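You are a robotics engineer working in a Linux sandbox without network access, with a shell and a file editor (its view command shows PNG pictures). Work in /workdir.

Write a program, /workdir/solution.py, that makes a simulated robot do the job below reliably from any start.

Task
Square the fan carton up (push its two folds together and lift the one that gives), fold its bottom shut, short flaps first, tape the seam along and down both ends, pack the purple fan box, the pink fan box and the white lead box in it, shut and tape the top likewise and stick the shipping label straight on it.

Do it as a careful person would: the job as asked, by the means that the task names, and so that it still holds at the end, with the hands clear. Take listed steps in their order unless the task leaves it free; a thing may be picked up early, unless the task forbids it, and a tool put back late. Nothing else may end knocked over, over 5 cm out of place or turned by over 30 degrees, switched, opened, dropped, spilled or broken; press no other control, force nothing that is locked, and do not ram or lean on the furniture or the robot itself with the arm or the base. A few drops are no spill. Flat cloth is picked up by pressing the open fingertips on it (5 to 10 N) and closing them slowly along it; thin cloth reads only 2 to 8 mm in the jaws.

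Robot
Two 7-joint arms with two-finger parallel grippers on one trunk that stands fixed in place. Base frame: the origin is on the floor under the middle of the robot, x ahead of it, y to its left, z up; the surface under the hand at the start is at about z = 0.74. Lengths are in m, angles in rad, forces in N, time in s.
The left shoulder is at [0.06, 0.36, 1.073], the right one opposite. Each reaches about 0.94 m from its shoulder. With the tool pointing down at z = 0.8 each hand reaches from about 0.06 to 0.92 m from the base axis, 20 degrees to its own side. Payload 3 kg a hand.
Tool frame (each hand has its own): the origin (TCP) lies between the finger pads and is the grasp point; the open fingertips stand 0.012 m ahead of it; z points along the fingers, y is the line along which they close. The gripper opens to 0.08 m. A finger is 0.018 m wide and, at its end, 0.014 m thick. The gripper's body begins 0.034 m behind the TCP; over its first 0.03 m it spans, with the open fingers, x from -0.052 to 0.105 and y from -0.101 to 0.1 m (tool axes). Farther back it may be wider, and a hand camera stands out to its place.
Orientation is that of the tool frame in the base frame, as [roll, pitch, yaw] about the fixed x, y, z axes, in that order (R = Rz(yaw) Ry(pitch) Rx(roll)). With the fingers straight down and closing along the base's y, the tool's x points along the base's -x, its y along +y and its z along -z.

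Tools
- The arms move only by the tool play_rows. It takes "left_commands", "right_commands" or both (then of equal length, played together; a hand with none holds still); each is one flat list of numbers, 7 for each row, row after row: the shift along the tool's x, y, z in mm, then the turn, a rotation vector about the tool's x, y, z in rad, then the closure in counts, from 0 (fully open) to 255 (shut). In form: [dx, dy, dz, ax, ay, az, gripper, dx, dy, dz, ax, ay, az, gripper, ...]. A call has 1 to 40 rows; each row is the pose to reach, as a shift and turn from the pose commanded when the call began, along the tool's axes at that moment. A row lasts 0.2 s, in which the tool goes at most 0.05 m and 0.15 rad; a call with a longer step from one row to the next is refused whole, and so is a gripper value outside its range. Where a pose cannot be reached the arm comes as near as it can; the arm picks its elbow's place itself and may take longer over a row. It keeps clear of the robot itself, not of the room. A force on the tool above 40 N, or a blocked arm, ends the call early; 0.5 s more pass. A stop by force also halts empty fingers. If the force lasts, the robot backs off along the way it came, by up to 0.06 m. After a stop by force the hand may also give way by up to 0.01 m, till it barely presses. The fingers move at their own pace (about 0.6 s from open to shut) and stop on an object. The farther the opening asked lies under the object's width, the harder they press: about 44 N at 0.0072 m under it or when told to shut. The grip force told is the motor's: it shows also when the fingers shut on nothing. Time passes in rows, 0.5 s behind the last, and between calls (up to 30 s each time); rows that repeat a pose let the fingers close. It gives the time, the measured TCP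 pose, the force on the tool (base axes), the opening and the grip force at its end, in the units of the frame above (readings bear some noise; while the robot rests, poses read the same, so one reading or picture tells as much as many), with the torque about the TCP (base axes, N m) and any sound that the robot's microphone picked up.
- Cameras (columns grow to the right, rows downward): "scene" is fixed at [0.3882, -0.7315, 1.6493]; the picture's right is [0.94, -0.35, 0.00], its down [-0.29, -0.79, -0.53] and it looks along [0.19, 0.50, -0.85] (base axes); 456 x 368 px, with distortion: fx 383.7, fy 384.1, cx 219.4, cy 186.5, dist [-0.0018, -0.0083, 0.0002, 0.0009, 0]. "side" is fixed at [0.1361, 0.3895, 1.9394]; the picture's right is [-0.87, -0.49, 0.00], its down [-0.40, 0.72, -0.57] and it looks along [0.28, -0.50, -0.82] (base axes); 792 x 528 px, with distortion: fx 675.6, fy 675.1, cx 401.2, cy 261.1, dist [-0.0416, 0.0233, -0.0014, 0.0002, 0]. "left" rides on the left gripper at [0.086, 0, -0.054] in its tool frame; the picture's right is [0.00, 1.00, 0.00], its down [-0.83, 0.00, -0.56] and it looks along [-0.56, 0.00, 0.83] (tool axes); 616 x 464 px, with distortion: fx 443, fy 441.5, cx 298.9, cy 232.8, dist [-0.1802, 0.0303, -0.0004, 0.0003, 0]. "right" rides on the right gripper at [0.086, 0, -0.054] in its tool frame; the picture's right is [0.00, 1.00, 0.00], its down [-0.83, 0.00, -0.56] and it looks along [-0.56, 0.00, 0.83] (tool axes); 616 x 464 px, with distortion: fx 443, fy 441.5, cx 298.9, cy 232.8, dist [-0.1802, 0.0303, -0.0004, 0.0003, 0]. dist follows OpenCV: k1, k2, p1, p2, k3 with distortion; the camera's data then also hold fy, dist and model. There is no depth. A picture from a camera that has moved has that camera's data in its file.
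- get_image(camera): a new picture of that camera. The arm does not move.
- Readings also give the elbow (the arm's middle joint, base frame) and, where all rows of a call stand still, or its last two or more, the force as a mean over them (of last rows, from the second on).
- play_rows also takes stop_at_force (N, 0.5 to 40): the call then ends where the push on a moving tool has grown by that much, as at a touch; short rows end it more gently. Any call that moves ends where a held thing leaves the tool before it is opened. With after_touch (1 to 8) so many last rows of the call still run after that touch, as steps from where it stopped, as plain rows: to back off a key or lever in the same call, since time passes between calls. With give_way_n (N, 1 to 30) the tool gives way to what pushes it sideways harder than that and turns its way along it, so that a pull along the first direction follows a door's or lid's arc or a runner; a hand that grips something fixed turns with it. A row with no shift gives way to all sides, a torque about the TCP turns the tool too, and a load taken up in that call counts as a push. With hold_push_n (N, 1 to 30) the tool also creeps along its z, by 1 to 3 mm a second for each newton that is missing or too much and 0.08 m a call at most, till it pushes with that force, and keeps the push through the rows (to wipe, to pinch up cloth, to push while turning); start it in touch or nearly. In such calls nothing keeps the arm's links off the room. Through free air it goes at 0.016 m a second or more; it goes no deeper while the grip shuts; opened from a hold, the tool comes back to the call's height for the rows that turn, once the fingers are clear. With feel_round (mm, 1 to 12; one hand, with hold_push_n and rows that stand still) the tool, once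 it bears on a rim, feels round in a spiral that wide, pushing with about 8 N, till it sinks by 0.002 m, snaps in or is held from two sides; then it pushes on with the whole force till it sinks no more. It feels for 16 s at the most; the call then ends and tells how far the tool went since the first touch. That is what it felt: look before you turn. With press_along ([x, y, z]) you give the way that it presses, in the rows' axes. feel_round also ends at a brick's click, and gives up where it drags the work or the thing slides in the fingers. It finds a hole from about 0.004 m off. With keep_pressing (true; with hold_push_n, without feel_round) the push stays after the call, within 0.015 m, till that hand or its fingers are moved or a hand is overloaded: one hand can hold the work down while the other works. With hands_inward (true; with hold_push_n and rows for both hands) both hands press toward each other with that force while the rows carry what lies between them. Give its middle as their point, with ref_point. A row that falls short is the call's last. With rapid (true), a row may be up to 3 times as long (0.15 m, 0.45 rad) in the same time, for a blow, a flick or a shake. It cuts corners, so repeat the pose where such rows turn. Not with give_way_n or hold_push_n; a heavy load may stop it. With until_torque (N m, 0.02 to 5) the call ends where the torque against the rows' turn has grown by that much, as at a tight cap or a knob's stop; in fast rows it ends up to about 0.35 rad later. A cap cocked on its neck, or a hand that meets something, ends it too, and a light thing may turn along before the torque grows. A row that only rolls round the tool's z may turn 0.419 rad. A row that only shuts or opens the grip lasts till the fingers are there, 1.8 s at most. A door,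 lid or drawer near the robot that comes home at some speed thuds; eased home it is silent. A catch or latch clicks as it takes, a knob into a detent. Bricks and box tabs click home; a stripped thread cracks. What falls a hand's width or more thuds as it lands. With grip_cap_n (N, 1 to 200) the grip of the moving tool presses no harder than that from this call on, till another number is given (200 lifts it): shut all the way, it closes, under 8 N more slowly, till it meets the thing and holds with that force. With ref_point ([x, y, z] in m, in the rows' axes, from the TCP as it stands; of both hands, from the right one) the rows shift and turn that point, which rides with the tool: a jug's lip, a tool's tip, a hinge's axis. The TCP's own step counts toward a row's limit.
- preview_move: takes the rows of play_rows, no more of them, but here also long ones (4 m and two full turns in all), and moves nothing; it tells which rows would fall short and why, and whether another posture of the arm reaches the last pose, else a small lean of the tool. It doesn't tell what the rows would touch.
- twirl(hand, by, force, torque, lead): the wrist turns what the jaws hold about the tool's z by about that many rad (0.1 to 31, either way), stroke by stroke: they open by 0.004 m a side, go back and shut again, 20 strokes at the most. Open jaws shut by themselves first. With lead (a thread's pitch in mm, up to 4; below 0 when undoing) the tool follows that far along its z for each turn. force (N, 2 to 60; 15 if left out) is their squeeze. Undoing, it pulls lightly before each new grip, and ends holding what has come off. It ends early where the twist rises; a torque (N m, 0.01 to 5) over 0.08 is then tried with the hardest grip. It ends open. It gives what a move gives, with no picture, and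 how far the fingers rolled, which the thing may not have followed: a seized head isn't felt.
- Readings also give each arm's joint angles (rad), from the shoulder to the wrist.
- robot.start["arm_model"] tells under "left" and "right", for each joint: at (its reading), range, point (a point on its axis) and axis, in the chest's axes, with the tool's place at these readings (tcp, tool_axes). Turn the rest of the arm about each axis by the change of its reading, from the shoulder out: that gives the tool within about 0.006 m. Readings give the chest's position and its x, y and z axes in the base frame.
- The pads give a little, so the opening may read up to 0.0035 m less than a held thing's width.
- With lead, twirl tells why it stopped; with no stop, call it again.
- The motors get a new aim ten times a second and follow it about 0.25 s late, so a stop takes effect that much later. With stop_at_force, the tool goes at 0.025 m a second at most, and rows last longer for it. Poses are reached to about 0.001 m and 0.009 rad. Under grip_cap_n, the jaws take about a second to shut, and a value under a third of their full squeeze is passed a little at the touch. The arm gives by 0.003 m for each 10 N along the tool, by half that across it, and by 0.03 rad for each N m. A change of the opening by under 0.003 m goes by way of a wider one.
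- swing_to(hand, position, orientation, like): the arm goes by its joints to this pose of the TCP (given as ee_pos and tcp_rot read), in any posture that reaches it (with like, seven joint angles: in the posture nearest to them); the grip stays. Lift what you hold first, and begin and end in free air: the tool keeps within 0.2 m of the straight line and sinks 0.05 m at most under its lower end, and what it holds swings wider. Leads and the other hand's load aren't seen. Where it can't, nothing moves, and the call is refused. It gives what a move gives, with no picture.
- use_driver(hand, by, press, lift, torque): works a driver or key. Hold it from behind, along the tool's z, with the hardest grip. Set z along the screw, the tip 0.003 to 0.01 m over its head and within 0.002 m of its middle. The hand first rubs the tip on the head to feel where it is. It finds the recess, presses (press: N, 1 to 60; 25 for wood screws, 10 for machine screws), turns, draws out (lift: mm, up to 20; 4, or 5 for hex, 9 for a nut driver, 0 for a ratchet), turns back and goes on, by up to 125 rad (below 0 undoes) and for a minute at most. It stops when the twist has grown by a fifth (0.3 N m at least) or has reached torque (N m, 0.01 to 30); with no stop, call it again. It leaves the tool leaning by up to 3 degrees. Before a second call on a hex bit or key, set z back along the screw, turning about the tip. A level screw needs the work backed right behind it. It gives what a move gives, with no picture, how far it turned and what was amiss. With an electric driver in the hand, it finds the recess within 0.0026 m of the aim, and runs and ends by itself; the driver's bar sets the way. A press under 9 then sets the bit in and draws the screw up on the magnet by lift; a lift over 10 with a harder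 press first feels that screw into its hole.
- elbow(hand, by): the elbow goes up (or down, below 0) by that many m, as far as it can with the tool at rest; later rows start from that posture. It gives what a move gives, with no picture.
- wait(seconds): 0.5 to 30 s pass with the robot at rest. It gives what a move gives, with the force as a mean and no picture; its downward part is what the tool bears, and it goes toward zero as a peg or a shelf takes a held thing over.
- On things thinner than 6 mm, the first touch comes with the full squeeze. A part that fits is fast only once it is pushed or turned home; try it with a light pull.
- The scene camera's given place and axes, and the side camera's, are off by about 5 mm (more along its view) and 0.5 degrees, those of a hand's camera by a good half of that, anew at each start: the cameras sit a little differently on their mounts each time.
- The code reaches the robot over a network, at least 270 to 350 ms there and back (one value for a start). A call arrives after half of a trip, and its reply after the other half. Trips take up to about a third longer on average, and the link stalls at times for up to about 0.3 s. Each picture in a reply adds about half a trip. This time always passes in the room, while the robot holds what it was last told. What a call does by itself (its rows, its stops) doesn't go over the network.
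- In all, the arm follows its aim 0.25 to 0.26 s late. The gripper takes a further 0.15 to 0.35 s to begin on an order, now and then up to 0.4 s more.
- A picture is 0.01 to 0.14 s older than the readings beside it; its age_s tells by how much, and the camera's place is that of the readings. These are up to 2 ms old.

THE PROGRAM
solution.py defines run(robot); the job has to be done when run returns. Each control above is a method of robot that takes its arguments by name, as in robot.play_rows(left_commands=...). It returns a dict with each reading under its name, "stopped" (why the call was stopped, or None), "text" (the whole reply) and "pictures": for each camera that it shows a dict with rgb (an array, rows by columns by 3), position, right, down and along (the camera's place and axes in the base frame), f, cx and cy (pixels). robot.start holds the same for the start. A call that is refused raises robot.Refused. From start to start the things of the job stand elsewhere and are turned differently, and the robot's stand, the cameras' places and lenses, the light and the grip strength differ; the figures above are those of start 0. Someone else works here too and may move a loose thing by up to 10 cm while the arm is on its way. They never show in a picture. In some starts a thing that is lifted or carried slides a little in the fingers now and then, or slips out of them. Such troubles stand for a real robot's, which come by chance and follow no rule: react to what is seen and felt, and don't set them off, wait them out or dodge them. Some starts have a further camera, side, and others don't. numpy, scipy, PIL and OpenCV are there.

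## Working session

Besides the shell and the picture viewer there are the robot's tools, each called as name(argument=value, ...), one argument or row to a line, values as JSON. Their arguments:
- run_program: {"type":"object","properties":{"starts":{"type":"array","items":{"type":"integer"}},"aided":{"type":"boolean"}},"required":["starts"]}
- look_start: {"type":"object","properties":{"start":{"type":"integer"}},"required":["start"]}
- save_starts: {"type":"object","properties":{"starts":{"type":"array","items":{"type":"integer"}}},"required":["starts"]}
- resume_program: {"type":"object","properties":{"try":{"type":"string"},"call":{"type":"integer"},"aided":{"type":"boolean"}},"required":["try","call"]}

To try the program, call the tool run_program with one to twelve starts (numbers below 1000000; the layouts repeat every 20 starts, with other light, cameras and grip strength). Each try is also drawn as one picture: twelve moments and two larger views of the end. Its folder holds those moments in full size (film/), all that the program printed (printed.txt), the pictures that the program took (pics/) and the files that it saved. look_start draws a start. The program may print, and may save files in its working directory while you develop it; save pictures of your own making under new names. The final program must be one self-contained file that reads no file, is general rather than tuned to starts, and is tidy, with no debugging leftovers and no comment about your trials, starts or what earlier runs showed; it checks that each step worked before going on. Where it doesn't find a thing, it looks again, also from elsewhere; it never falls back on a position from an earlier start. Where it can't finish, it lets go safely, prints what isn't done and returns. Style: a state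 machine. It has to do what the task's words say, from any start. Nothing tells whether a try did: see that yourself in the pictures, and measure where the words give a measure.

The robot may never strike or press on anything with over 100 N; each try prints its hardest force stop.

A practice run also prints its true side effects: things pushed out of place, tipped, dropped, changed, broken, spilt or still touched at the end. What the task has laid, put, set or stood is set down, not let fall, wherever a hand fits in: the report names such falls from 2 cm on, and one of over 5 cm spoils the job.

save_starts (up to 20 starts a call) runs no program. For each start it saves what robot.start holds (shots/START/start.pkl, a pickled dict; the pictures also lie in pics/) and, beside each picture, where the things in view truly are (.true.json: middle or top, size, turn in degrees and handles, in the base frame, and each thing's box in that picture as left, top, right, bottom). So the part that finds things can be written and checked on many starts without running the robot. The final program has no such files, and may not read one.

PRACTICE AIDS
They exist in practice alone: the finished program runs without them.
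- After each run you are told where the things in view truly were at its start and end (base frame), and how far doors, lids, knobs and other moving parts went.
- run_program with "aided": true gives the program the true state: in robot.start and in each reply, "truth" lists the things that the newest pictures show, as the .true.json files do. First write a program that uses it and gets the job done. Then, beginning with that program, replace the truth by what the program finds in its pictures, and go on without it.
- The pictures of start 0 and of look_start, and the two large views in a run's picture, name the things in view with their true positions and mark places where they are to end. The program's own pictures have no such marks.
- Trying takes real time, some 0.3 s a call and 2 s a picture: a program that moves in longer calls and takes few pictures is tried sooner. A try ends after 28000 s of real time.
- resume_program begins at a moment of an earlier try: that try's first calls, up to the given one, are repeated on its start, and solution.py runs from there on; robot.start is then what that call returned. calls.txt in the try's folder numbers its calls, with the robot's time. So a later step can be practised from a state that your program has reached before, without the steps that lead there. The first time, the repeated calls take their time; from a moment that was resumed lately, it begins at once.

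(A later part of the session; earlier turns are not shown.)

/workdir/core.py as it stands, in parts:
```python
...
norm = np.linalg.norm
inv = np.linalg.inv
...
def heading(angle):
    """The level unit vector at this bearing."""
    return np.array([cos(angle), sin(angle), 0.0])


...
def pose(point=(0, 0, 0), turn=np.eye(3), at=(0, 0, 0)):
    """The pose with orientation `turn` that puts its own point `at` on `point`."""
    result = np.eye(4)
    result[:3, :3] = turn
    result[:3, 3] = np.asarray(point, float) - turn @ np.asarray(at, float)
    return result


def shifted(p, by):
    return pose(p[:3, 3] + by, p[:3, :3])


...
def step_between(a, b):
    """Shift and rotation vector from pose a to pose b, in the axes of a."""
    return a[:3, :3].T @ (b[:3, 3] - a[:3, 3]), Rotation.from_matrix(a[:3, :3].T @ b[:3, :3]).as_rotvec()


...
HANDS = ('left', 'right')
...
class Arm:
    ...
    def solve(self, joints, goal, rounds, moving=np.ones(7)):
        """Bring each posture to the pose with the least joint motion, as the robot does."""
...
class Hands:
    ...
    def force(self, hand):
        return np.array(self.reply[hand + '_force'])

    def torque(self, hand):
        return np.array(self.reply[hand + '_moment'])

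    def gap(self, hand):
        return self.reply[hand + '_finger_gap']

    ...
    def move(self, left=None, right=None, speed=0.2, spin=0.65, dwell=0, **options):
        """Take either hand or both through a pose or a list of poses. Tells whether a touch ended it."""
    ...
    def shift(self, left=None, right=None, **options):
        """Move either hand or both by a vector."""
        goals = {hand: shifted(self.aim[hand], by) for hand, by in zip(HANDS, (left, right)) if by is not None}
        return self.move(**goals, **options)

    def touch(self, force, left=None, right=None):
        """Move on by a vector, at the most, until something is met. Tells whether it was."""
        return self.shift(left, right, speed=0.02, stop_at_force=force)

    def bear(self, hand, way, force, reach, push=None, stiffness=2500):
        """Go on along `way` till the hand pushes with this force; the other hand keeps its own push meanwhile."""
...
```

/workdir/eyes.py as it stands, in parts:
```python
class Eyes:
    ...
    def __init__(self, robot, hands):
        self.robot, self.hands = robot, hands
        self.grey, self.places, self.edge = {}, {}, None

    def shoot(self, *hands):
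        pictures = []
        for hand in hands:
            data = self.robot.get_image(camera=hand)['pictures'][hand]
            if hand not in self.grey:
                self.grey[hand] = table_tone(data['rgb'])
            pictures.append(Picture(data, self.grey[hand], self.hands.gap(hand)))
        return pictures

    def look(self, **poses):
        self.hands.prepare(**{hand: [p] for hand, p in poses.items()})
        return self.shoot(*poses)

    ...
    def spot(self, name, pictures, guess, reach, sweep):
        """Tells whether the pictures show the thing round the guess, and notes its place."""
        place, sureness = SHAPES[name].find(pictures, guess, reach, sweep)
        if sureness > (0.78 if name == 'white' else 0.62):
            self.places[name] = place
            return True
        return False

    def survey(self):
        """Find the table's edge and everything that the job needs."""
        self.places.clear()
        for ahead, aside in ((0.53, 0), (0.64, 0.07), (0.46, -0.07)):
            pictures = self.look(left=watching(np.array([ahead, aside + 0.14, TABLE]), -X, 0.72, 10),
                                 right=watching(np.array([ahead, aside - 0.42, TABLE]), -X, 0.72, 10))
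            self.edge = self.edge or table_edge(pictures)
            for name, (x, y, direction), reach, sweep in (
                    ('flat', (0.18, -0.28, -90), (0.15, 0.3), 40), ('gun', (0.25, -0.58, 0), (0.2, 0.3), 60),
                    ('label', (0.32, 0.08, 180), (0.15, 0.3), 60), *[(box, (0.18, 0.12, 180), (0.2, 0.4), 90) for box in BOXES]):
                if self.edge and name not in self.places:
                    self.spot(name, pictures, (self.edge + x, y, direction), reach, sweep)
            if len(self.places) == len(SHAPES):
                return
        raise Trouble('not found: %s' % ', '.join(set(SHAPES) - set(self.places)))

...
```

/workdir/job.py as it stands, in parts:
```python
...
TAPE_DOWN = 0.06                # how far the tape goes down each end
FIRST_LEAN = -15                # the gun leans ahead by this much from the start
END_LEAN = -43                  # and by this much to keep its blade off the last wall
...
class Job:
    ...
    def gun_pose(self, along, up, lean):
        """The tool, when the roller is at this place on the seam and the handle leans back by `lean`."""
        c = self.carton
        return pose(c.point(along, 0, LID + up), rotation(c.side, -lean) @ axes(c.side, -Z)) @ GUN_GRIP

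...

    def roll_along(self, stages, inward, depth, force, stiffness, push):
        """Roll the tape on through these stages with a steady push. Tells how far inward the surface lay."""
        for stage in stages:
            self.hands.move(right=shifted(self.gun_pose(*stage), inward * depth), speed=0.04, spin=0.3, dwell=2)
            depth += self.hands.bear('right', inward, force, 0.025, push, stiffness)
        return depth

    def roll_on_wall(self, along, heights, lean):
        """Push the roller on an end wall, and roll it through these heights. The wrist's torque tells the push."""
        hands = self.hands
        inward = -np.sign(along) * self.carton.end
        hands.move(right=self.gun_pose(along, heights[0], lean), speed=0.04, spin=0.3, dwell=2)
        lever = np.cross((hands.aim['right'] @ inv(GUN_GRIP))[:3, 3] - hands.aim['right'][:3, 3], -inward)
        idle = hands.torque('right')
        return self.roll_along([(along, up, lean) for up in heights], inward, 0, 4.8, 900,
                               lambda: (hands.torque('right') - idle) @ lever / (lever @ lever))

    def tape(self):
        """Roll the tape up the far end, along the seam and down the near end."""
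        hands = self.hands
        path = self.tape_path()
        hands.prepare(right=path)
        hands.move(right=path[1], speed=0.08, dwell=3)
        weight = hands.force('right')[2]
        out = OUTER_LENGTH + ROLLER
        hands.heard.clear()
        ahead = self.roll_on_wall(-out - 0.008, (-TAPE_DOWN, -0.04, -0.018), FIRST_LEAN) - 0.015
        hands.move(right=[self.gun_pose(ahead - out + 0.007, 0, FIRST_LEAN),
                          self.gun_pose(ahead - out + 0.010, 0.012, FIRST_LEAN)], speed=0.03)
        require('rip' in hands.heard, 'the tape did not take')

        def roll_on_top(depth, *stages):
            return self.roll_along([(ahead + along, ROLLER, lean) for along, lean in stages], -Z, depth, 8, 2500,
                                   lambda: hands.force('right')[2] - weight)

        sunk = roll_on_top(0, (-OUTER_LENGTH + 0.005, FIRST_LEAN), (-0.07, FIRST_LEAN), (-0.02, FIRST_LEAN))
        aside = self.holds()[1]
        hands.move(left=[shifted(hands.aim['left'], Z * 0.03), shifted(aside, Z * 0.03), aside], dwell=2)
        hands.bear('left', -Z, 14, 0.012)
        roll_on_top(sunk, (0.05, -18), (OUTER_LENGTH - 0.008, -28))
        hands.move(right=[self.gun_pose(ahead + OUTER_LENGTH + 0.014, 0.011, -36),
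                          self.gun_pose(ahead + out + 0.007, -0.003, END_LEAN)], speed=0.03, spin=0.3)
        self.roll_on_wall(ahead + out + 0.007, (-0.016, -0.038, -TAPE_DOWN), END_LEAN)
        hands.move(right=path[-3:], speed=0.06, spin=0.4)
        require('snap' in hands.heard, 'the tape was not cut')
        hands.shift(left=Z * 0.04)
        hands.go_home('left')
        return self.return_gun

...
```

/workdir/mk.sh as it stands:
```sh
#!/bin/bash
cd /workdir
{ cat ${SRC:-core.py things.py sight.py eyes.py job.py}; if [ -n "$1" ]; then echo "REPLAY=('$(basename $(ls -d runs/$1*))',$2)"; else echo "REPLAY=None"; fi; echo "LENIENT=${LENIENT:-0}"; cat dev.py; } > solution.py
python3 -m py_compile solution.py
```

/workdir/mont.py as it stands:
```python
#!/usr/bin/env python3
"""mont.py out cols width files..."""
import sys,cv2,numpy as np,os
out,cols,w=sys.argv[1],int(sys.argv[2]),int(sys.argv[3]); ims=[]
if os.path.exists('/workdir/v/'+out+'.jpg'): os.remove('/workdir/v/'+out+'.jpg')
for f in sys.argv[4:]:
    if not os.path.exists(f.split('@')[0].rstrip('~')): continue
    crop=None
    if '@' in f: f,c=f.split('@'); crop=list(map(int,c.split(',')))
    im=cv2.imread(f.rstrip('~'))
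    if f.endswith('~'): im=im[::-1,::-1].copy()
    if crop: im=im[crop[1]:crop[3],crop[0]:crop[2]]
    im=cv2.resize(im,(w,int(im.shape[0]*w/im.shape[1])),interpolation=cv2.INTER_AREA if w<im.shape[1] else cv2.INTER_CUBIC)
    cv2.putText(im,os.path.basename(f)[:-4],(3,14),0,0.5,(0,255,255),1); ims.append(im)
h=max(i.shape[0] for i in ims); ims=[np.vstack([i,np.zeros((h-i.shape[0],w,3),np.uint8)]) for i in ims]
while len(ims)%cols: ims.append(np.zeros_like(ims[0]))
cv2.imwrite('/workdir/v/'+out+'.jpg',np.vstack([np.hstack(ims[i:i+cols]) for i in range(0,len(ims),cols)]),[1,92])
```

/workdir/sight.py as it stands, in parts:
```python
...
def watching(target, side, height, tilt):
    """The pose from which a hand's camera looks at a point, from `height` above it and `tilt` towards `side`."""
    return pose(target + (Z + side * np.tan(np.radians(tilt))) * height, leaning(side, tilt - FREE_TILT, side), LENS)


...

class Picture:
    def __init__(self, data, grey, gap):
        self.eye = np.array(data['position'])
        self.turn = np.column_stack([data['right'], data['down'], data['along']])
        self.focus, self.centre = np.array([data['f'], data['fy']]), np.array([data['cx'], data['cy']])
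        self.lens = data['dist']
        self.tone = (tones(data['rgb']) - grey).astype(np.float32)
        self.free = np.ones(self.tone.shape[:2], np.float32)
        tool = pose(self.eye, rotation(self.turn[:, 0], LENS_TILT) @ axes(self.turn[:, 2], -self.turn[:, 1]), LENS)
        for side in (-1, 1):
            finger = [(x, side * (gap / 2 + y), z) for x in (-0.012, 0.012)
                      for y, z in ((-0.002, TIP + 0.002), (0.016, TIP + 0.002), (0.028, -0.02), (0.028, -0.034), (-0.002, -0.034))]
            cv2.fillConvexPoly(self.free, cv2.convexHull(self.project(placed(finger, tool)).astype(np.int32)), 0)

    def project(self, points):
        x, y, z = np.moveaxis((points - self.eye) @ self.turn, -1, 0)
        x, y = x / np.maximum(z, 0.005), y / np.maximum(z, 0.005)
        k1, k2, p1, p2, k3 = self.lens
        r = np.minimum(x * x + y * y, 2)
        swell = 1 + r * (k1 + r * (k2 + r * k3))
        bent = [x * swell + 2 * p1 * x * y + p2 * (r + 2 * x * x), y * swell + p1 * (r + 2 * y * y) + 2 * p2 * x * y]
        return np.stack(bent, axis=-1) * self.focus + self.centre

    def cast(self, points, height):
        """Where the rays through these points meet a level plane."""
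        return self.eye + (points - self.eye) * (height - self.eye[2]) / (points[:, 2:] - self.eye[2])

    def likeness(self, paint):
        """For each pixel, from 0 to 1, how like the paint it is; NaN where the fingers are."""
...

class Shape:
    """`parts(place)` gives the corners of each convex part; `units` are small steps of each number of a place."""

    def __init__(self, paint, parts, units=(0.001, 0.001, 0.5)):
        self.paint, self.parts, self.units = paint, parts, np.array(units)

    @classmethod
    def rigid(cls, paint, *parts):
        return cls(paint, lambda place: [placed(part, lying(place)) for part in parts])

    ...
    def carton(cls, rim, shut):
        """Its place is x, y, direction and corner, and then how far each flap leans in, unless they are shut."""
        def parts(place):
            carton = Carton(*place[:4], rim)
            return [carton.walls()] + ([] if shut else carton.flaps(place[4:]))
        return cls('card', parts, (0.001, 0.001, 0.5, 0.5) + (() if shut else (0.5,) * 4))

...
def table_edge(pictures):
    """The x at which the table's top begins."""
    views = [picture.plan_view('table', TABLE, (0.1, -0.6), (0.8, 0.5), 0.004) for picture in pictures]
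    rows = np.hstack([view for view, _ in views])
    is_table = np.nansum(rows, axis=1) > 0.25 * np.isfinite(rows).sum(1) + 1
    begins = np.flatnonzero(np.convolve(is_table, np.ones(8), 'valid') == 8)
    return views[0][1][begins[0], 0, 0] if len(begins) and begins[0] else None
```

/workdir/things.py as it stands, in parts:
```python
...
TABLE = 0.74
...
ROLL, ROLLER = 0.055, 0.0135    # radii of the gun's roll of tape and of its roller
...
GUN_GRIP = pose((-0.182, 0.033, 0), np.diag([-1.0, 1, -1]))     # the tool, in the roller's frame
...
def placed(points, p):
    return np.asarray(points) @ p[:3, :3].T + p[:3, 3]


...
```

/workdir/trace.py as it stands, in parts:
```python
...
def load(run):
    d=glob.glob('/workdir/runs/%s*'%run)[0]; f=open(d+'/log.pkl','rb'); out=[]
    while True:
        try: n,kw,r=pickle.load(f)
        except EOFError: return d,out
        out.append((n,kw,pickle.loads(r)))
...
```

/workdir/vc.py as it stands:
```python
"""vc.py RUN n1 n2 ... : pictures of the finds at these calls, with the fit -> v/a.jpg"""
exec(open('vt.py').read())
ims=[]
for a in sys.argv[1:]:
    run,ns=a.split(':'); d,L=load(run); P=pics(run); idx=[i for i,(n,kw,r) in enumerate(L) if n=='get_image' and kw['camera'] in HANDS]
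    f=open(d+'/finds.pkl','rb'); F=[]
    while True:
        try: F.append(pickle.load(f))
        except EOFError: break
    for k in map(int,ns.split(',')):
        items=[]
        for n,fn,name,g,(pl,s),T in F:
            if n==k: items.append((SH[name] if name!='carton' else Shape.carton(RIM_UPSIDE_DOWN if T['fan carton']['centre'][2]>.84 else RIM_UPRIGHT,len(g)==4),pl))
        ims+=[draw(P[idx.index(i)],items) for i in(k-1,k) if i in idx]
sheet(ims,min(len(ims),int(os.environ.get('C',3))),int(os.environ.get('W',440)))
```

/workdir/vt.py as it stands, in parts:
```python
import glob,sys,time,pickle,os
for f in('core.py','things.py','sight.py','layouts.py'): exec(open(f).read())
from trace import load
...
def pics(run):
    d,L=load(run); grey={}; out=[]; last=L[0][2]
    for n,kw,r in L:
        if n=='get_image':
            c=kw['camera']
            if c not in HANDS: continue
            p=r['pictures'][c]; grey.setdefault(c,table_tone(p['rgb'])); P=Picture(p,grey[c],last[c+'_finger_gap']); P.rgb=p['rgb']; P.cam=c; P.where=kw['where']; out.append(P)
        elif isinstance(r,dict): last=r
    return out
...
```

```bash
cd /workdir && export OMP_NUM_THREADS=1 OPENBLAS_NUM_THREADS=1 && python3 - <<'E'
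s=open('job.py').read()
a=s.index('    def roll_along(self'); b=s.index('    def tape(self):')
s=s[:a]+'''    def roll_on_wall(self, along, heights, lean):
        """Push the roller on an end wall and roll it through these heights. Tells how far inward the wall was.

        The wrist's torque tells the touch. The jaws give beyond it, which keeps the push even.
        """
        hands = self.hands
        inward = -np.sign(along) * self.carton.end
        hands.move(right=self.gun_pose(along, heights[0], lean), speed=0.04, spin=0.3, dwell=2)
        lever = np.cross((hands.aim['right'] @ inv(GUN_GRIP))[:3, 3] - hands.aim['right'][:3, 3], -inward)
        idle = hands.torque('right')
        depth = hands.bear('right', inward, 2, 0.028, lambda: (hands.torque('right') - idle) @ lever / (lever @ lever), 750) - 0.0025
        hands.shift(right=inward * 0.0055, speed=0.02, dwell=2)
        hands.move(right=[shifted(self.gun_pose(along, up, lean), inward * (depth + 0.008)) for up in heights], speed=0.025, dwell=2)
        return depth

'''+s[b:]
s=s.replace('''        ahead = self.roll_on_wall(-out - 0.008, (-TAPE_DOWN, -0.04, -0.018), FIRST_LEAN) - 0.015
''','''        ahead = self.roll_on_wall(-out - 0.008, (-TAPE_DOWN, -0.018), FIRST_LEAN) - 0.008
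''')
s=s.replace('''            return self.roll_along([(ahead + along, ROLLER, lean) for along, lean in stages], -Z, depth, 8, 2500,
                                   lambda: hands.force('right')[2] - weight)
''','''            for along, lean in stages:
                hands.move(right=self.gun_pose(ahead + along, ROLLER - depth, lean), speed=0.04, spin=0.3, dwell=2)
                depth += hands.bear('right', -Z, 8, 0.025, lambda: hands.force('right')[2] - weight)
            return depth
''')
s=s.replace("(-0.016, -0.038, -TAPE_DOWN), END_LEAN)","(-0.016, -TAPE_DOWN), END_LEAN)")
open('job.py','w').write(s)

s=open('sight.py').read()
s=s.replace('''class Picture:
    def __init__(self, data, grey, gap):
        self.eye = np.array(data['position'])
        self.turn = np.column_stack([data['right'], data['down'], data['along']])
''','''class Picture:
    def __init__(self, data, grey, gap):
        self.told = pose(data['position'], np.column_stack([data['right'], data['down'], data['along']]))
        self.remount(np.eye(4))
''')
s=s.replace('''cv2.convexHull(self.project(placed(finger, tool)).astype(np.int32)), 0)
''','''cv2.convexHull(self.project(placed(finger, tool)).astype(np.int32)), 0)
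        self.plain = cv2.cvtColor(data['rgb'], cv2.COLOR_RGB2GRAY)

    def remount(self, correction):
        camera = self.told @ correction
        self.eye, self.turn = camera[:3, 3], camera[:3, :3]

    def landmarks(self):
        """The rays to the picture's telling spots, in the camera's axes, and what each spot looks like."""
        spots, looks = cv2.SIFT_create(1500, contrastThreshold=0.02).detectAndCompute(self.plain, self.free.astype(np.uint8))
        if len(spots) < 2:
            return np.empty((0, 3)), np.empty((0, 128), np.float32)
        bent = (np.array([[spot.pt] for spot in spots]) - 0.25 - self.centre) / self.focus
        straight = cv2.undistortPoints(bent, np.eye(3), np.array(self.lens))[:, 0]
        return np.column_stack([straight, np.ones(len(spots))]), looks
''')
s=s.replace('''class Shape:
''','''class Mount:
    """How a hand's camera really sits: so that the rays to a spot from two of its pictures meet."""

    def __init__(self):
        self.views, self.sightings = [], []
        self.correction = np.eye(4)

    def learn(self, picture):
        rays, looks = picture.landmarks()
        for camera, old_rays, old_looks in self.views:
            if len(rays) and len(old_rays) and norm((camera - picture.told)[:3, 3]) > 0.05:
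                self.sightings += [(camera, old_rays[best.trainIdx], picture.told, rays[best.queryIdx])
                                   for best, second in cv2.BFMatcher().knnMatch(looks, old_looks, k=2)
                                   if best.distance < 0.75 * second.distance]
        self.views.append((picture.told, rays, looks))
        if len(self.sightings) < 60:
            return
        first, first_ray, second, second_ray = map(np.array, zip(*self.sightings))

        def correction(errors):
            return pose(errors[:3] * 0.003, Rotation.from_rotvec(errors[3:] * 0.005).as_matrix())

        def misses(errors):
            a, b = first @ correction(errors), second @ correction(errors)
            u, v = (a[:, :3, :3] @ first_ray[..., None])[..., 0], (b[:, :3, :3] @ second_ray[..., None])[..., 0]
            across_u, across_v = np.cross(u, (b - a)[:, :3, 3]), np.cross(v, (b - a)[:, :3, 3])
            return picture.focus[0] * (across_u * v).sum(1) / np.sqrt((across_u ** 2 + across_v ** 2).sum(1))

        errors, missed = np.zeros(6), misses(np.zeros(6))
        slopes = np.array([misses(nudge) - missed for nudge in np.eye(6)]).T
        for pixels in np.geomspace(8, 0.8, 20):
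            trust = 1 / (1 + ((missed + slopes @ errors) / pixels) ** 2) ** 2
            errors = -np.linalg.solve(slopes.T * trust @ slopes + pixels ** 2 * np.eye(6), slopes.T * trust @ missed)
        self.correction = correction(errors)


class Shape:
''')
open('sight.py','w').write(s)

s=open('eyes.py').read()
s=s.replace('''        self.grey, self.places, self.edge = {}, {}, None
''','''        self.grey, self.places, self.edge = {}, {}, None
        self.mounts = {hand: Mount() for hand in HANDS}
''')
s=s.replace('''            pictures.append(Picture(data, self.grey[hand], self.hands.gap(hand)))
''','''            picture, mount = Picture(data, self.grey[hand], self.hands.gap(hand)), self.mounts[hand]
            if len(mount.views) < 7:
                mount.learn(picture)
            picture.remount(mount.correction)
            pictures.append(picture)
''')
s=s.replace('''        self.places.clear()
''','''        self.places.clear()
        self.look(left=watching(np.array([0.56, 0.10, TABLE]), heading(100), 0.55, 22),
                  right=watching(np.array([0.58, -0.32, TABLE]), heading(265), 0.55, 20))
''')
open('eyes.py','w').write(s)
E
cat > t.py <<'E'
exec(open('vt.py').read())
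for run in('041_start22','041_start26'):
    P=pics(run)
    for h in HANDS:
        m=Mount(); t=time.time()
        for p in [p for p in P if p.cam==h][:7]: m.learn(p)
        d,a=step_between(np.eye(4),m.correction); print(h,d*1000,np.degrees(a).round(2).tolist(),time.time()-t)
E
python3 t.py; END=stand_up python3 fake.py 1 3 17 6
```

```text
left [ 3.4  1.4 -4.8] [-0.06, -0.0, -0.29] 0.670753002166748
right [ 0.2 -1.7 -5.1] [0.11, 0.1, 0.12] 0.9955730438232422
left [-0.8 -0.5 -1.7] [-0.14, 0.37, 0.06] 0.4660351276397705
right [ 2.7 -1.2  0.6] [-0.0, 0.01, -0.09] 0.652367115020752
 1 sta:0.38,-0.17,221 t=130
     make_room: rJ 0.077 j4@clo109
 3 sta:0.46,-0.36,221 t=131
     stand_up: lJ 0.059 j5@sta202
17 sta:0.63,-0.25,221 t=109
     stand_up: lJ 0.060 j4@sta199
 6 sta:0.52,-0.16,221 t=89
```

```bash
cd /workdir && export OMP_NUM_THREADS=1 OPENBLAS_NUM_THREADS=1 && python3 - <<'E'
s=open('sight.py').read()
s=s.replace('''    def __init__(self, data, grey, gap):
        self.told = pose(data['position'], np.column_stack([data['right'], data['down'], data['along']]))
        self.remount(np.eye(4))
''','''    def __init__(self, data, mount, grey, gap):
        self.told = pose(data['position'], np.column_stack([data['right'], data['down'], data['along']]))
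        self.mount = mount
''')
s=s.replace('''    def remount(self, correction):
        camera = self.told @ correction
        self.eye, self.turn = camera[:3, 3], camera[:3, :3]
''','''    @property
    def eye(self):
        return (self.told @ self.mount.correction)[:3, 3]

    @property
    def turn(self):
        return (self.told @ self.mount.correction)[:3, :3]
''')
open('sight.py','w').write(s)
s=open('eyes.py').read()
s=s.replace('''            picture, mount = Picture(data, self.grey[hand], self.hands.gap(hand)), self.mounts[hand]
            if len(mount.views) < 7:
                mount.learn(picture)
            picture.remount(mount.correction)
''','''            picture = Picture(data, self.mounts[hand], self.grey[hand], self.hands.gap(hand))
            if len(picture.mount.views) < 7:
                picture.mount.learn(picture)
''')
s=s.replace('''        self.look(left=watching(np.array([0.56, 0.10, TABLE]), heading(100), 0.55, 22),
                  right=watching(np.array([0.58, -0.32, TABLE]), heading(265), 0.55, 20))
''','')
s=s.replace('''            self.edge = self.edge or table_edge(pictures)
''','''            self.look(left=watching(np.array([ahead + 0.03, 0.10, TABLE]), heading(100), 0.55, 22),
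                      right=watching(np.array([ahead + 0.05, -0.32, TABLE]), heading(265), 0.55, 20))
            self.edge = self.edge or table_edge(pictures)
''')
open('eyes.py','w').write(s)
s=open('vt.py').read()
s=s.replace("grey={}; out=[]","grey={}; M={h:Mount() for h in HANDS}; out=[]").replace("P=Picture(p,grey[c],last[c+'_finger_gap']);","P=Picture(p,M[c],grey[c],last[c+'_finger_gap']); len(M[c].views)<7 and M[c].learn(P);")
open('vt.py','w').write(s)
E
END=survey python3 fake.py 1 17; LENIENT=1 ./mk.sh
```

```text
 1 t=25
17 t=25
```

run_program(
  starts=[26,22],
  aided=true,
)

```text
start 26: the program ran to its end; ended at 416 s after 173 calls; force stops 1, the hardest at 40 N; side effects: pk lilac is still touched; picture: runs/042_start26/film.png
truly, at the start (base frame, m): purple fan box middle [0.504, 0.169, 0.778], turned -97.0 degrees; fan carton inside top [0.422, -0.122, 0.843], turned -80.0 degrees; pink fan box middle [0.569, 0.272, 0.778], turned 77.0 degrees; white lead box middle [0.448, 0.082, 0.76], turned -79.0 degrees; shipping label middle [0.679, 0.138, 0.815], turned -103.0 degrees; red scrap tray middle [0.648, 0.425, 0.755], turned -90.0 degrees; new impeller middle [0.523, 0.465, 0.752], turned -90.0 degrees; label feeder middle [0.704, 0.132, 0.777], turned -103.0 degrees; fan carton left wall middle [0.462, -0.094, 0.749], turned to 2.0 degrees (shut 90.0, open 0.0); fan carton left top flap middle [0.558, -0.077, 0.749], turned to 0.0 degrees (shut 90.0, open 0.0); fan carton front top flap middle [0.566, -0.096, 0.742], turned to 0.0 degrees (shut 90.0, open 0.0); fan carton back wall middle [0.502, -0.31, 0.753], turned to 178.0 degrees (shut 90.0, open 0.0); fan carton back top flap middle [0.601, -0.292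, 0.753], turned to 0.0 degrees (shut 90.0, open 0.0); fan carton right wall middle [0.505, -0.33, 0.745], turned to 2.0 degrees (shut 90.0, open 0.0); fan carton right top flap middle [0.601, -0.313, 0.745], turned to -0.0 degrees (shut 90.0, open 0.0); broken impeller middle [0.443, 0.545, 0.752], turned -90.0 degrees
truly, at the end (base frame, m): fan carton middle [0.478, -0.045, 0.792], turned 0.0 degrees; purple fan box middle [0.494, -0.152, 0.784], turned -178.0 degrees; pink fan box middle [0.569, 0.272, 0.778], turned 77.0 degrees; white lead box middle [0.448, 0.082, 0.76], turned -79.0 degrees; shipping label middle [0.679, 0.138, 0.815], turned -103.0 degrees; fan carton left bottom flap middle [0.411, -0.145, 0.745], turned to 89.8 degrees (shut 90.0, open 0.0); fan carton left wall middle [0.36, -0.147, 0.792], turned to 88.1 degrees (shut 90.0, open 0.0); fan carton left top flap middle [0.36, -0.147, 0.89], turned to 0.0 degrees (shut 90.0, open 0.0); fan carton back wall middle [0.485, -0.248, 0.792], turned to 91.9 degrees (shut 90.0, open 0.0); fan carton front top flap middle [0.478, -0.045, 0.894], turned to 0.3 degrees (shut 90.0, open 0.0); fan carton back top flap middle [0.485, -0.247, 0.894], turned to 1.2 degrees (shut 90.0, open 0.0); fan carton right bottom flap middle [0.553, -0.148, 0.745], turned to 89.8 degrees (shut 90.0, open 0.0); fan carton right wall middle [0.604, -0.147, 0.792], turned to 88.1 degrees (shut 90.0, open 0.0); fan carton right top flap middle [0.604, -0.146, 0.89], turned to -0.0 degrees (shut 90.0, open 0.0); label feeder middle [0.704, 0.132, 0.777], turned -103.0 degrees; red tape gun middle [0.555, -0.523, 0.769], turned -5.0 degrees
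truly, parts that move: fan carton left wall turns from 90 (shut) to 0 (open) degrees: 2 at the start, 2 to 135 on the way, 88.1 at the end; fan carton left top flap turns from 90 (shut) to 0 (open) degrees: 0 at the start, 0 to 0 on the way, 0 at the end; fan carton front top flap turns from 90 (shut) to 0 (open) degrees: 0 at the start, 0 to 2.5 on the way, 0.3 at the end; fan carton back wall turns from 90 (shut) to 0 (open) degrees: 178 at the start, 45 to 178 on the way, 91.9 at the end; fan carton back top flap turns from 90 (shut) to 0 (open) degrees: 0 at the start, -0.7 to 2 on the way, 1.2 at the end; fan carton right wall turns from 90 (shut) to 0 (open) degrees: 2 at the start, 2 to 135 on the way, 88.1 at the end; fan carton right top flap turns from 90 (shut) to 0 (open) degrees: -0 at the start, -0 to -0 on the way, -0 at the end; fan carton right bottom flap turns from 90 (shut) to 0 (open) degrees: -0 at the start, -0 to 94.6 on the way, 89.8 at the end
#0 survey
#12 make_room
#12 stand_up
#38 square
#54 fold
#82 fetch_gun
#91 tape
#102 WARN the tape did not take
#123 return_gun
#130 turn_over
#153 pack
#172 ABORT a move was cut short: stopped in row 3 (left hand): the force on the tool passed its limit at 40 N (the readings are from after the stop); the commanded pose is now the measured one

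start 22: the program ran to its end; ended at 415 s after 174 calls; force stops 1, the hardest at 46 N; side effects: pk lilac is still touched; picture: runs/042_start22/film.png
truly, at the start (base frame, m): fan carton middle [0.561, -0.196, 0.742], turned -98.0 degrees; purple fan box middle [0.531, 0.086, 0.778], turned -91.0 degrees; fan carton inside top [0.517, -0.19, 0.843], turned -98.0 degrees; pink fan box middle [0.546, 0.26, 0.778], turned 10.0 degrees; white lead box middle [0.593, 0.004, 0.76], turned -83.0 degrees; shipping label middle [0.721, 0.049, 0.815], turned -94.0 degrees; fan carton back bottom flap middle [0.432, -0.38, 0.753], turned to 0.0 degrees (shut 90.0, open 0.0); label feeder middle [0.747, 0.047, 0.777], turned -94.0 degrees; fan carton back wall middle [0.533, -0.394, 0.753], turned to 178.0 degrees (shut 90.0, open 0.0); fan carton left bottom flap middle [0.467, -0.162, 0.749], turned to 0.0 degrees (shut 90.0, open 0.0); fan carton front bottom flap middle [0.461, -0.182, 0.742], turned to 0.0 degrees (shut 90.0, open 0.0); fan carton left wall middle [0.564, -0.176, 0.749], turned to 2.0 degrees (shut 90.0, open 0.0); fan carton right bottom flap middle [0.433, -0.4, 0.745], turned to -0.0 degrees (shut 90.0, open 0.0); fan carton right wall middle [0.53, -0.414, 0.745], turned to 2.0 degrees (shut 90.0, open 0.0); new impeller middle [0.573, 0.415, 0.752], turned -90.0 degrees; red scrap tray middle [0.698, 0.375, 0.755], turned -90.0 degrees
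truly, at the end (base frame, m): fan carton middle [0.532, -0.376, 0.945], turned 0.0 degrees; purple fan box middle [0.508, -0.304, 0.982], turned 4.0 degrees; pink fan box middle [0.546, 0.26, 0.778], turned 10.0 degrees; white lead box middle [0.593, 0.004, 0.76], turned -83.0 degrees; shipping label middle [0.721, 0.049, 0.815], turned -94.0 degrees; fan carton front bottom flap middle [0.533, -0.292, 0.907], turned to 49.0 degrees (shut 90.0, open 0.0); fan carton left bottom flap middle [0.461, -0.327, 0.844], turned to 87.6 degrees (shut 90.0, open 0.0); fan carton right bottom flap middle [0.604, -0.328, 0.844], turned to 87.6 degrees (shut 90.0, open 0.0); fan carton left wall middle [0.41, -0.375, 0.843], turned to 90.0 degrees (shut 90.0, open 0.0); fan carton front top flap middle [0.531, -0.477, 0.944], turned to 1.2 degrees (shut 90.0, open 0.0); fan carton back bottom flap middle [0.533, -0.292, 0.78], turned to 48.2 degrees (shut 90.0, open 0.0); fan carton right wall middle [0.654, -0.377, 0.843], turned to 90.0 degrees (shut 90.0, open 0.0); fan carton left top flap middle [0.409, -0.473, 0.843], turned to 0.0 degrees (shut 90.0, open 0.0); fan carton back wall middle [0.532, -0.376, 0.742], turned to 90.0 degrees (shut 90.0, open 0.0); fan carton right top flap middle [0.653, -0.475, 0.844], turned to -0.0 degrees (shut 90.0, open 0.0); fan carton back top flap middle [0.531, -0.477, 0.743], turned to 1.2 degrees (shut 90.0, open 0.0)
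truly, parts that move: fan carton back bottom flap turns from 90 (shut) to 0 (open) degrees: 0 at the start, -3.3 to 90.2 on the way, 48.2 at the end; fan carton back wall turns from 90 (shut) to 0 (open) degrees: 178 at the start, 45 to 178 on the way, 90 at the end; fan carton left bottom flap turns from 90 (shut) to 0 (open) degrees: 0 at the start, 0 to 97.2 on the way, 87.6 at the end; fan carton front bottom flap turns from 90 (shut) to 0 (open) degrees: 0 at the start, -0.2 to 90.2 on the way, 49 at the end; fan carton left wall turns from 90 (shut) to 0 (open) degrees: 2 at the start, 2 to 135 on the way, 90 at the end; fan carton right bottom flap turns from 90 (shut) to 0 (open) degrees: -0 at the start, -0 to 95 on the way, 87.6 at the end; fan carton right wall turns from 90 (shut) to 0 (open) degrees: 2 at the start, 2 to 135 on the way, 90 at the end; fan carton back top flap turns from 90 (shut) to 0 (open) degrees: 0 at the start, -0.1 to 1.9 on the way, 1.2 at the end
#0 survey
#12 make_room
#12 stand_up
#38 square
#54 fold
#83 fetch_gun
#92 tape
#103 WARN the tape did not take
#128 WARN the tape was not cut
#130 return_gun
#137 turn_over
#160 pack
#173 ABORT a move was cut short: stopped in row 6 (right hand): the force on the tool passed its limit at 46 N (the readings are from after the stop); the commanded pose is now the measured one
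```

```bash
cd /workdir && export OMP_NUM_THREADS=1 OPENBLAS_NUM_THREADS=1 && python3 finds.py 042 && cat > tp.py <<'E'
"""tp.py RUN : compact torque/force trace of the taping"""
from trace import load
import numpy as np,sys,glob
from scipy.spatial.transform import Rotation as R
for r in sorted(glob.glob('runs/%s*'%sys.argv[1])):
    d,L=load(r[5:]); o=[]
    for i,(n,kw,x) in enumerate(L):
        if not any(w[0]=='tape' for w in kw.get('where',[])) or n!='play_rows' or 'right_commands' not in kw: continue
        T=R.from_euler('xyz',x['right_tcp_rot']).as_matrix()
        o.append('%d:%.2f/%.0f/%.0f'%(i,(T.T@x['right_moment'])[2],np.hypot(*x['right_force'][:2]),x['right_force'][2]+4)+''.join(w[0].upper() for w in x.get('heard','').split(', ') if w))
    print(r[-8:],' '.join(o))
E
python3 tp.py 042; python3 trace.py 042_start26 160 173
```

```text
_start22 #12 flat 1,-1,0 s0.97 | #12 gun ? s0.90 | #12 label -1,-2,-0 s0.96 | #12 purple 2,-1,-1 s0.92 | #12 pink 3,-2,-1 s0.90 | #12 white -2,-2,-1 s0.94 | #18 flat 2,1,-1 s0.92 | #21 flat -2,2,-0 s0.58 | #38 carton 4,1,0 k117/118 guess-6,22,0 s0.88 | #54 carton 0,-2,0 k87/88 guess-1,1,-0 s0.88 | #83 carton -4,1,0 k91/88 guess-1,5,-5 s0.71 | #87 gun ? s0.93 | #89 gun 0,1,0 s0.92 | #143 carton 3,-0,-2 k90/88 guess-4,1,0 s0.76 | #160 carton -28,-39,-1 k97/90 guess-2,42,0 s0.63 | #167 purple 0,1,-1 s0.96 | #169 purple -1,1,-1 s0.96
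_start26 #12 flat 0,-0,0 s0.97 | #12 gun 1,-0,0 s0.86 | #12 label -3,-1,0 s0.95 | #12 purple -1,-1,0 s0.95 | #12 pink -1,-2,-0 s0.87 | #12 white -2,1,-1 s0.93 | #18 flat 4,2,0 s0.84 | #21 flat -6,1,0 s0.55 | #38 carton 2,-0,0 k115/115 guess3,24,3 s0.94 | #54 carton 2,0,1 k88/88 guess-3,-2,0 s0.96 | #82 carton -3,2,-0 k90/88 guess-5,2,-6 s0.75 | #86 gun 2,0,-0 s0.92 | #88 gun 4,-0,-0 s0.89 | #136 carton 1,0,1 k86/88 guess-3,0,-0 s0.91 | #153 carton -0,1,-0 k92/88 guess1,1,0 s0.96 | #160 purple -1,-2,0 s0.96 | #162 purple -0,-1,0 s0.97
_start22 93:0.03/1/-1 95:0.14/1/0 96:0.14/1/0 97:0.14/0/0 98:0.13/0/0 99:-0.16/4/0 100:-0.24/3/1 101:-0.65/6/-0 102:-0.37/4/1 103:0.15/1/0 104:0.17/1/-0 105:0.06/0/4 106:-0.11/1/7 107:-0.15/0/6 108:-0.36/3/6 109:-0.52/3/6 110:-0.70/3/7 111:-0.42/1/11 112:-0.48/2/12 116:-0.38/2/10 117:-0.13/1/6 118:-0.22/0/7 119:-0.20/0/7 120:-0.34/1/10 121:0.21/0/-0 122:0.22/0/-0 123:0.23/0/-1 124:0.27/1/0 125:0.61/3/1 126:0.80/6/0 127:0.63/6/2 128:0.11/0/1
_start26 92:-0.02/1/-0 94:0.12/1/1 95:0.17/1/0 96:0.16/1/-1 97:0.10/1/0 98:-0.10/2/0 99:-0.26/3/1 100:-0.73/7/1 101:-0.21/3/1 102:0.17/1/1 103:0.18/1/0 104:0.11/1/6R 105:-0.01/1/6 106:0.01/1/9 107:-0.32/2/12R 108:-0.17/1/10R 111:-0.30/0/12RR 112:-0.48/0/8RR 113:0.27/2/1 114:0.20/1/0 115:0.25/1/-0 116:0.23/0/-0 117:0.45/1/-1 118:0.50/2/-1 119:0.77/4/-0R 120:0.70/4/1S 121:0.13/1/-0
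161 move(**{hand: path[1] for hand, pa| L F-1,1,0 g74 | bbf=90 fbf=90 lbf=90 lw=88 rbf=90 c478,-45,792/0/90 
163 move(**stages['pick'], speed=0.05)| L F0,-0,0 g74 
164 grip(**{hand: 0})| L F0,-1,0 g53 
165 move(**stages['carry'], speed=0.15| L F1,0,-2 g53 
166 move(**stages['lower'], speed=0.06| L F-0,0,-1 g53 
167 touch(3, **{hand: -Z * (0.018 if B| L F-0,-0,-2 g53 TOUCH
168 grip(**{hand: width + 0.012})| L F-0,0,-0 g66 
169 move(**stages['lift'], speed=0.06)| L F-1,-0,-0 g66 
170 grip(**{hand: 0})| L F0,0,0 g0 
171 move(**stages['turn'], speed=0.06)| L F-6,8,23 g0 
172 move(**stages['push'], speed=0.03)| L F-0,-1,1 g4 !!stopped in row 3 (left hand): the force on the tool passed its limit at 40 N (the readings are from after the stop); the commanded pose is now the measured one
```

```bash
cd /workdir && export OMP_NUM_THREADS=1 OPENBLAS_NUM_THREADS=1 && ls runs/042_start22/film; W=400 C=4 python3 vc.py 042_start22:143 042_start26:136; python3 - <<'E'
from trace import load
import numpy as np
exec(open('core.py').read()); exec(open('things.py').read())
np.set_printoptions(precision=1,suppress=True,linewidth=200)
for run in('041_start26','041_start22','042_start26','042_start22'):
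    d,L=load(run); T={}; o=[]
    for i,(n,kw,x) in enumerate(L):
        if isinstance(x,str): continue
        for t in x.get('truth',[]): T[t['name']]=t
        if not any(w[0]=='tape' for w in kw.get('where',[])) or n!='play_rows' or 'right_commands' not in kw: continue
        tool=pose(x['right_ee_pos'],Rotation.from_euler('xyz',x['right_tcp_rot']).as_matrix()); G=tool@inv(GUN_GRIP)
        f=T['fan carton']; m=(np.array(f['centre'])+T['fan carton back wall']['centre'])/2; e=heading(f['yaw']); s=heading(f['yaw']+90)
        r=G[:3,3]-[m[0],m[1],.9437]
        if len(o)<14: o.append('%d:%.0f,%.0f,%.0f(%.0f,%.0f)%s'%(i,r@e*1000,r@s*1000,r[2]*1000,np.degrees(G[:3,2]@e),np.degrees(G[2,2]),'R' if 'rip' in x.get('heard','') else ''))
    print(run,' '.join(o[1:]))
E
```

```text
00_0s.png
01_27s.png
02_45s.png
03_75s.png
04_96s.png
05_126s.png
06_151s.png
07_190s.png
08_224s.png
09_279s.png
10_332s.png
11_415s.png
041_start26 89:-154,-6,40(1,-0) 90:-150,1,-58(2,-0) 91:-142,2,-59(2,-0) 92:-143,2,-59(2,-0) 93:-138,1,-59(2,-0) 94:-138,1,-59(2,-0) 95:-137,1,-58(2,-0) 96:-136,2,-39(2,0)R 97:-135,2,-40(2,-0) 98:-135,2,-40(2,-0) 99:-134,3,-17(2,0)R 100:-134,3,-17(2,-0) 101:-125,2,13(2,-0)
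041_start22 89:-152,-12,40(-0,-0) 90:-153,-8,-61(-1,-0) 91:-146,-8,-60(-1,-0) 92:-146,-8,-60(-0,-0) 93:-141,-9,-60(-1,-0) 94:-140,-8,-59(-0,-0) 95:-140,-8,-59(-0,-0) 96:-139,-8,-60(-0,-0) 97:-139,-8,-59(-0,-0) 98:-139,-8,-59(-0,-0) 99:-138,-8,-59(0,-0) 100:-135,-6,-40(-0,-0) 101:-134,-7,-40(-0,-0)R
042_start26 94:-149,-3,42(0,-0) 95:-149,-2,-63(0,-0) 96:-142,-3,-63(0,-0) 97:-139,-3,-63(0,-0) 98:-139,-3,-63(0,-0) 99:-139,-3,-64(0,-0) 100:-137,-3,-63(1,-0) 101:-134,-2,-21(0,0) 102:-129,-2,10(0,-0) 103:-120,-2,11(0,-0) 104:-121,-2,9(0,-0)R 105:-121,-3,9(0,-0) 106:-121,-3,9(0,0)
042_start22 95:-145,-5,39(-1,-0) 96:-150,-2,-60(-1,0) 97:-143,-2,-60(-1,0) 98:-140,-2,-60(-1,0) 99:-140,-3,-60(-1,0) 100:-140,-3,-60(-1,-0) 101:-139,-2,-59(-0,0) 102:-136,-3,-18(-1,-0) 103:-130,-2,12(-1,-0) 104:-122,-2,14(-1,-0) 105:-122,-3,11(-1,-0) 106:-123,-3,11(-1,-0) 107:-124,-3,11(-1,-0)
```

View /workdir/v/a.jpg

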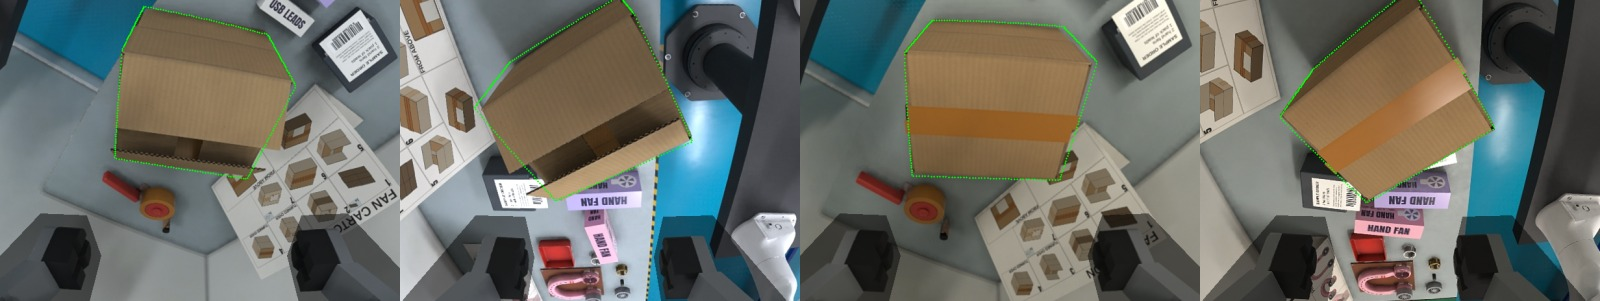

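```bash
cd /workdir && export OMP_NUM_THREADS=1 OPENBLAS_NUM_THREADS=1 && python3 - <<'E'
from trace import load
import numpy as np
for run,rg in(('041_start26',(88,103)),('042_start26',(95,106)),('042_start22',(96,117))):
    d,L=load(run); o=[]
    for i in range(*rg):
        x=L[i][2]; T={t['name']:t for t in x.get('truth',[])}; f=T.get('fan carton'); g=T.get('red tape gun'); w=T.get('fan carton left wall')
        o.append('%d:'%i+('c%d,%d,%d/%d'%(*np.round(np.array(f['centre'])*1000),f['tilt']) if f else '')+(' w%d,%d'%(*np.round(np.array(w['centre'][:2])*1000),) if w else '')+' L%.0f'%x['left_force'][2])
    print(run,list(L[rg[0]+3][2].get('pictures',{})),' '.join(o))
E
python3 mont.py a 3 520 runs/042_start22/film/09_279s.png runs/042_start26/film/0[89]*.png; ls runs/042_start26/film runs/042_start26/pics | head -40 | tr '\n' ' '
```

```text
041_start26 [] 88:c466,-44,891/90 w619,-75 L13 89:c466,-44,891/90 w619,-75 L13 90:c466,-44,891/90 w619,-75 L12 91:c466,-44,891/90 w619,-75 L12 92:c466,-44,891/90 w619,-75 L13 93:c466,-44,891/90 w619,-75 L13 94:c466,-44,891/90 w619,-75 L12 95:c466,-44,891/90 w619,-75 L13 96:c466,-44,891/90 w619,-75 L12 97:c466,-44,891/90 w619,-75 L13 98:c466,-44,891/90 w619,-75 L13 99:c466,-44,891/90 w619,-75 L13 100:c466,-44,891/90 w619,-75 L13 101:c466,-44,891/90 w619,-75 L12 102:c466,-44,891/90 w619,-75 L12
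042_start26 [] 95:c479,-32,891/90 w633,-56 L12 96:c479,-32,891/90 w633,-56 L12 97:c479,-32,891/90 w633,-56 L13 98:c479,-32,891/90 w633,-56 L13 99:c479,-32,891/90 w633,-56 L12 100:c478,-32,892/90 w633,-56 L13 101:c479,-32,891/90 w633,-56 L12 102:c479,-32,891/90 w633,-56 L13 103:c479,-32,891/90 w633,-56 L13 104:c479,-32,891/90 w633,-56 L12 105:c479,-32,891/90 w633,-56 L13
042_start22 [] 96:c494,-106,891/90 w646,-143 L13 97:c494,-106,891/90 w646,-143 L12 98:c494,-106,891/90 w646,-143 L12 99:c494,-106,891/90 w646,-143 L12 100:c494,-106,891/90 w646,-143 L12 101:c494,-106,892/90 w646,-143 L12 102:c494,-106,891/90 w646,-143 L13 103:c494,-106,891/90 w646,-143 L12 104:c494,-106,891/90 w646,-143 L13 105:c494,-106,891/90 w646,-143 L13 106:c494,-106,891/90 w646,-143 L13 107:c494,-106,891/90 w646,-143 L12 108:c494,-106,891/90 w646,-143 L13 109:c494,-106,891/90 w646,-143 L13 110:c494,-106,891/90 w646,-143 L13 111:c494,-106,891/90 w646,-143 L12 112:c494,-106,891/90 w646,-143 L12 113:c494,-105,891/90 w646,-142 L0 114:c494,-106,891/90 w646,-143 L10 115:c495,-106,891/90 w647,-143 L14 116:c495,-106,891/90 w647,-143 L13
runs/042_start26/film: 00_0s.png 01_25s.png 02_45s.png 03_78s.png 04_98s.png 05_129s.png 06_155s.png 07_200s.png 08_236s.png 09_296s.png 10_350s.png 11_416s.png  runs/042_start26/pics: 000_left.json 000_left.png 000_right.json 000_right.png 000_scene.json 000_scene.png 000_side.json 000_side.png 006_left.json 006_left.png 007_right.json 007_right.png 014_left.json 014_left.png 015_right.json 015_right.png 022_left.json 022_left.png 023_right.json 023_right.png 025_left.json 025_left.png 026_right.json 026_right.png 049_left.json 
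```

```bash
cd /workdir && export OMP_NUM_THREADS=1 OPENBLAS_NUM_THREADS=1 && python3 - <<'E'
from trace import load
import numpy as np
from scipy.spatial.transform import Rotation as R
np.set_printoptions(precision=3,suppress=True,linewidth=200)
d,L=load('042_start26')
for i in range(166,173):
    x=L[i][2]; T={t['name']:t for t in x.get('truth',[])}; p=T.get('purple fan box'); M=R.from_euler('xyz',x['left_tcp_rot']).as_matrix()
    print(i,np.array(x['left_ee_pos']),'cam',M[:2,0],x['left_force'],x['left_moment'],p and (p['centre'],p['yaw']))
E
grep -n "lean\|LEAN" job_old.py | grep -i "gun\|roll\|LEAN =" | head -8; python3 mont.py a 2 700 runs/042_start26/film/11_416s.png $(ls runs/042_start26/pics/*side.png | tail -1)
```

```text
166 [ 0.489 -0.165  0.825] cam [-0.036  0.999] [-0.4, 0.2, -1.0] [0.01, 0.0, 0.02] ([0.489, -0.147, 0.797], -178.0)
167 [ 0.489 -0.166  0.812] cam [-0.036  0.999] [-0.1, -0.1, -1.8] [0.01, 0.01, 0.0] ([0.489, -0.148, 0.785], -178.0)
168 [ 0.49  -0.165  0.812] cam [-0.036  0.999] [-0.3, 0.2, -0.2] [-0.01, -0.01, -0.02] ([0.487, -0.147, 0.784], -178.0)
169 [ 0.481 -0.164  0.846] cam [-0.036  0.999] [-0.7, -0.3, -0.1] [-0.05, -0.01, 0.02] ([0.487, -0.147, 0.784], -178.0)
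170 [ 0.481 -0.165  0.846] cam [-0.036  0.999] [0.5, 0.4, 0.1] [0.03, 0.0, 0.0] ([0.487, -0.147, 0.784], -178.0)
171 [ 0.443 -0.145  0.829] cam [0.781 0.625] [-6.2, 7.6, 22.9] [-0.05, -0.28, 0.02] ([0.487, -0.147, 0.783], -178.0)
172 [ 0.447 -0.147  0.831] cam [0.78  0.626] [-0.2, -1.0, 1.2] [0.07, -0.05, 0.0] ([0.494, -0.153, 0.784], -178.0)
19:FIRST_LEAN = -15                # the gun leans ahead by this much from the start
20:END_LEAN = -43                  # the gun leans ahead by this much to keep its blade off the last wall
98:        left_fold, left_lean, right_fold, right_lean = self.fold_poses(135, 0.003)
220:    def gun_pose(self, along, up, lean):
221:        """The tool, when the roller is at this place on the seam and the handle leans back by `lean`."""
223:        return pose(c.point(along, 0, LONG_HINGE + CARD / 2 + up), rotation(c.side, -lean) @ axes(c.side, -Z)) @ GUN_GRIP
228:                  (-0.02, ROLLER, FIRST_LEAN), (OUTER_LENGTH, ROLLER, -30), (out, -0.015, END_LEAN), (out, -TAPE_DOWN, END_LEAN),
240:    def roll_on_wall(self, along, heights, lean):
```

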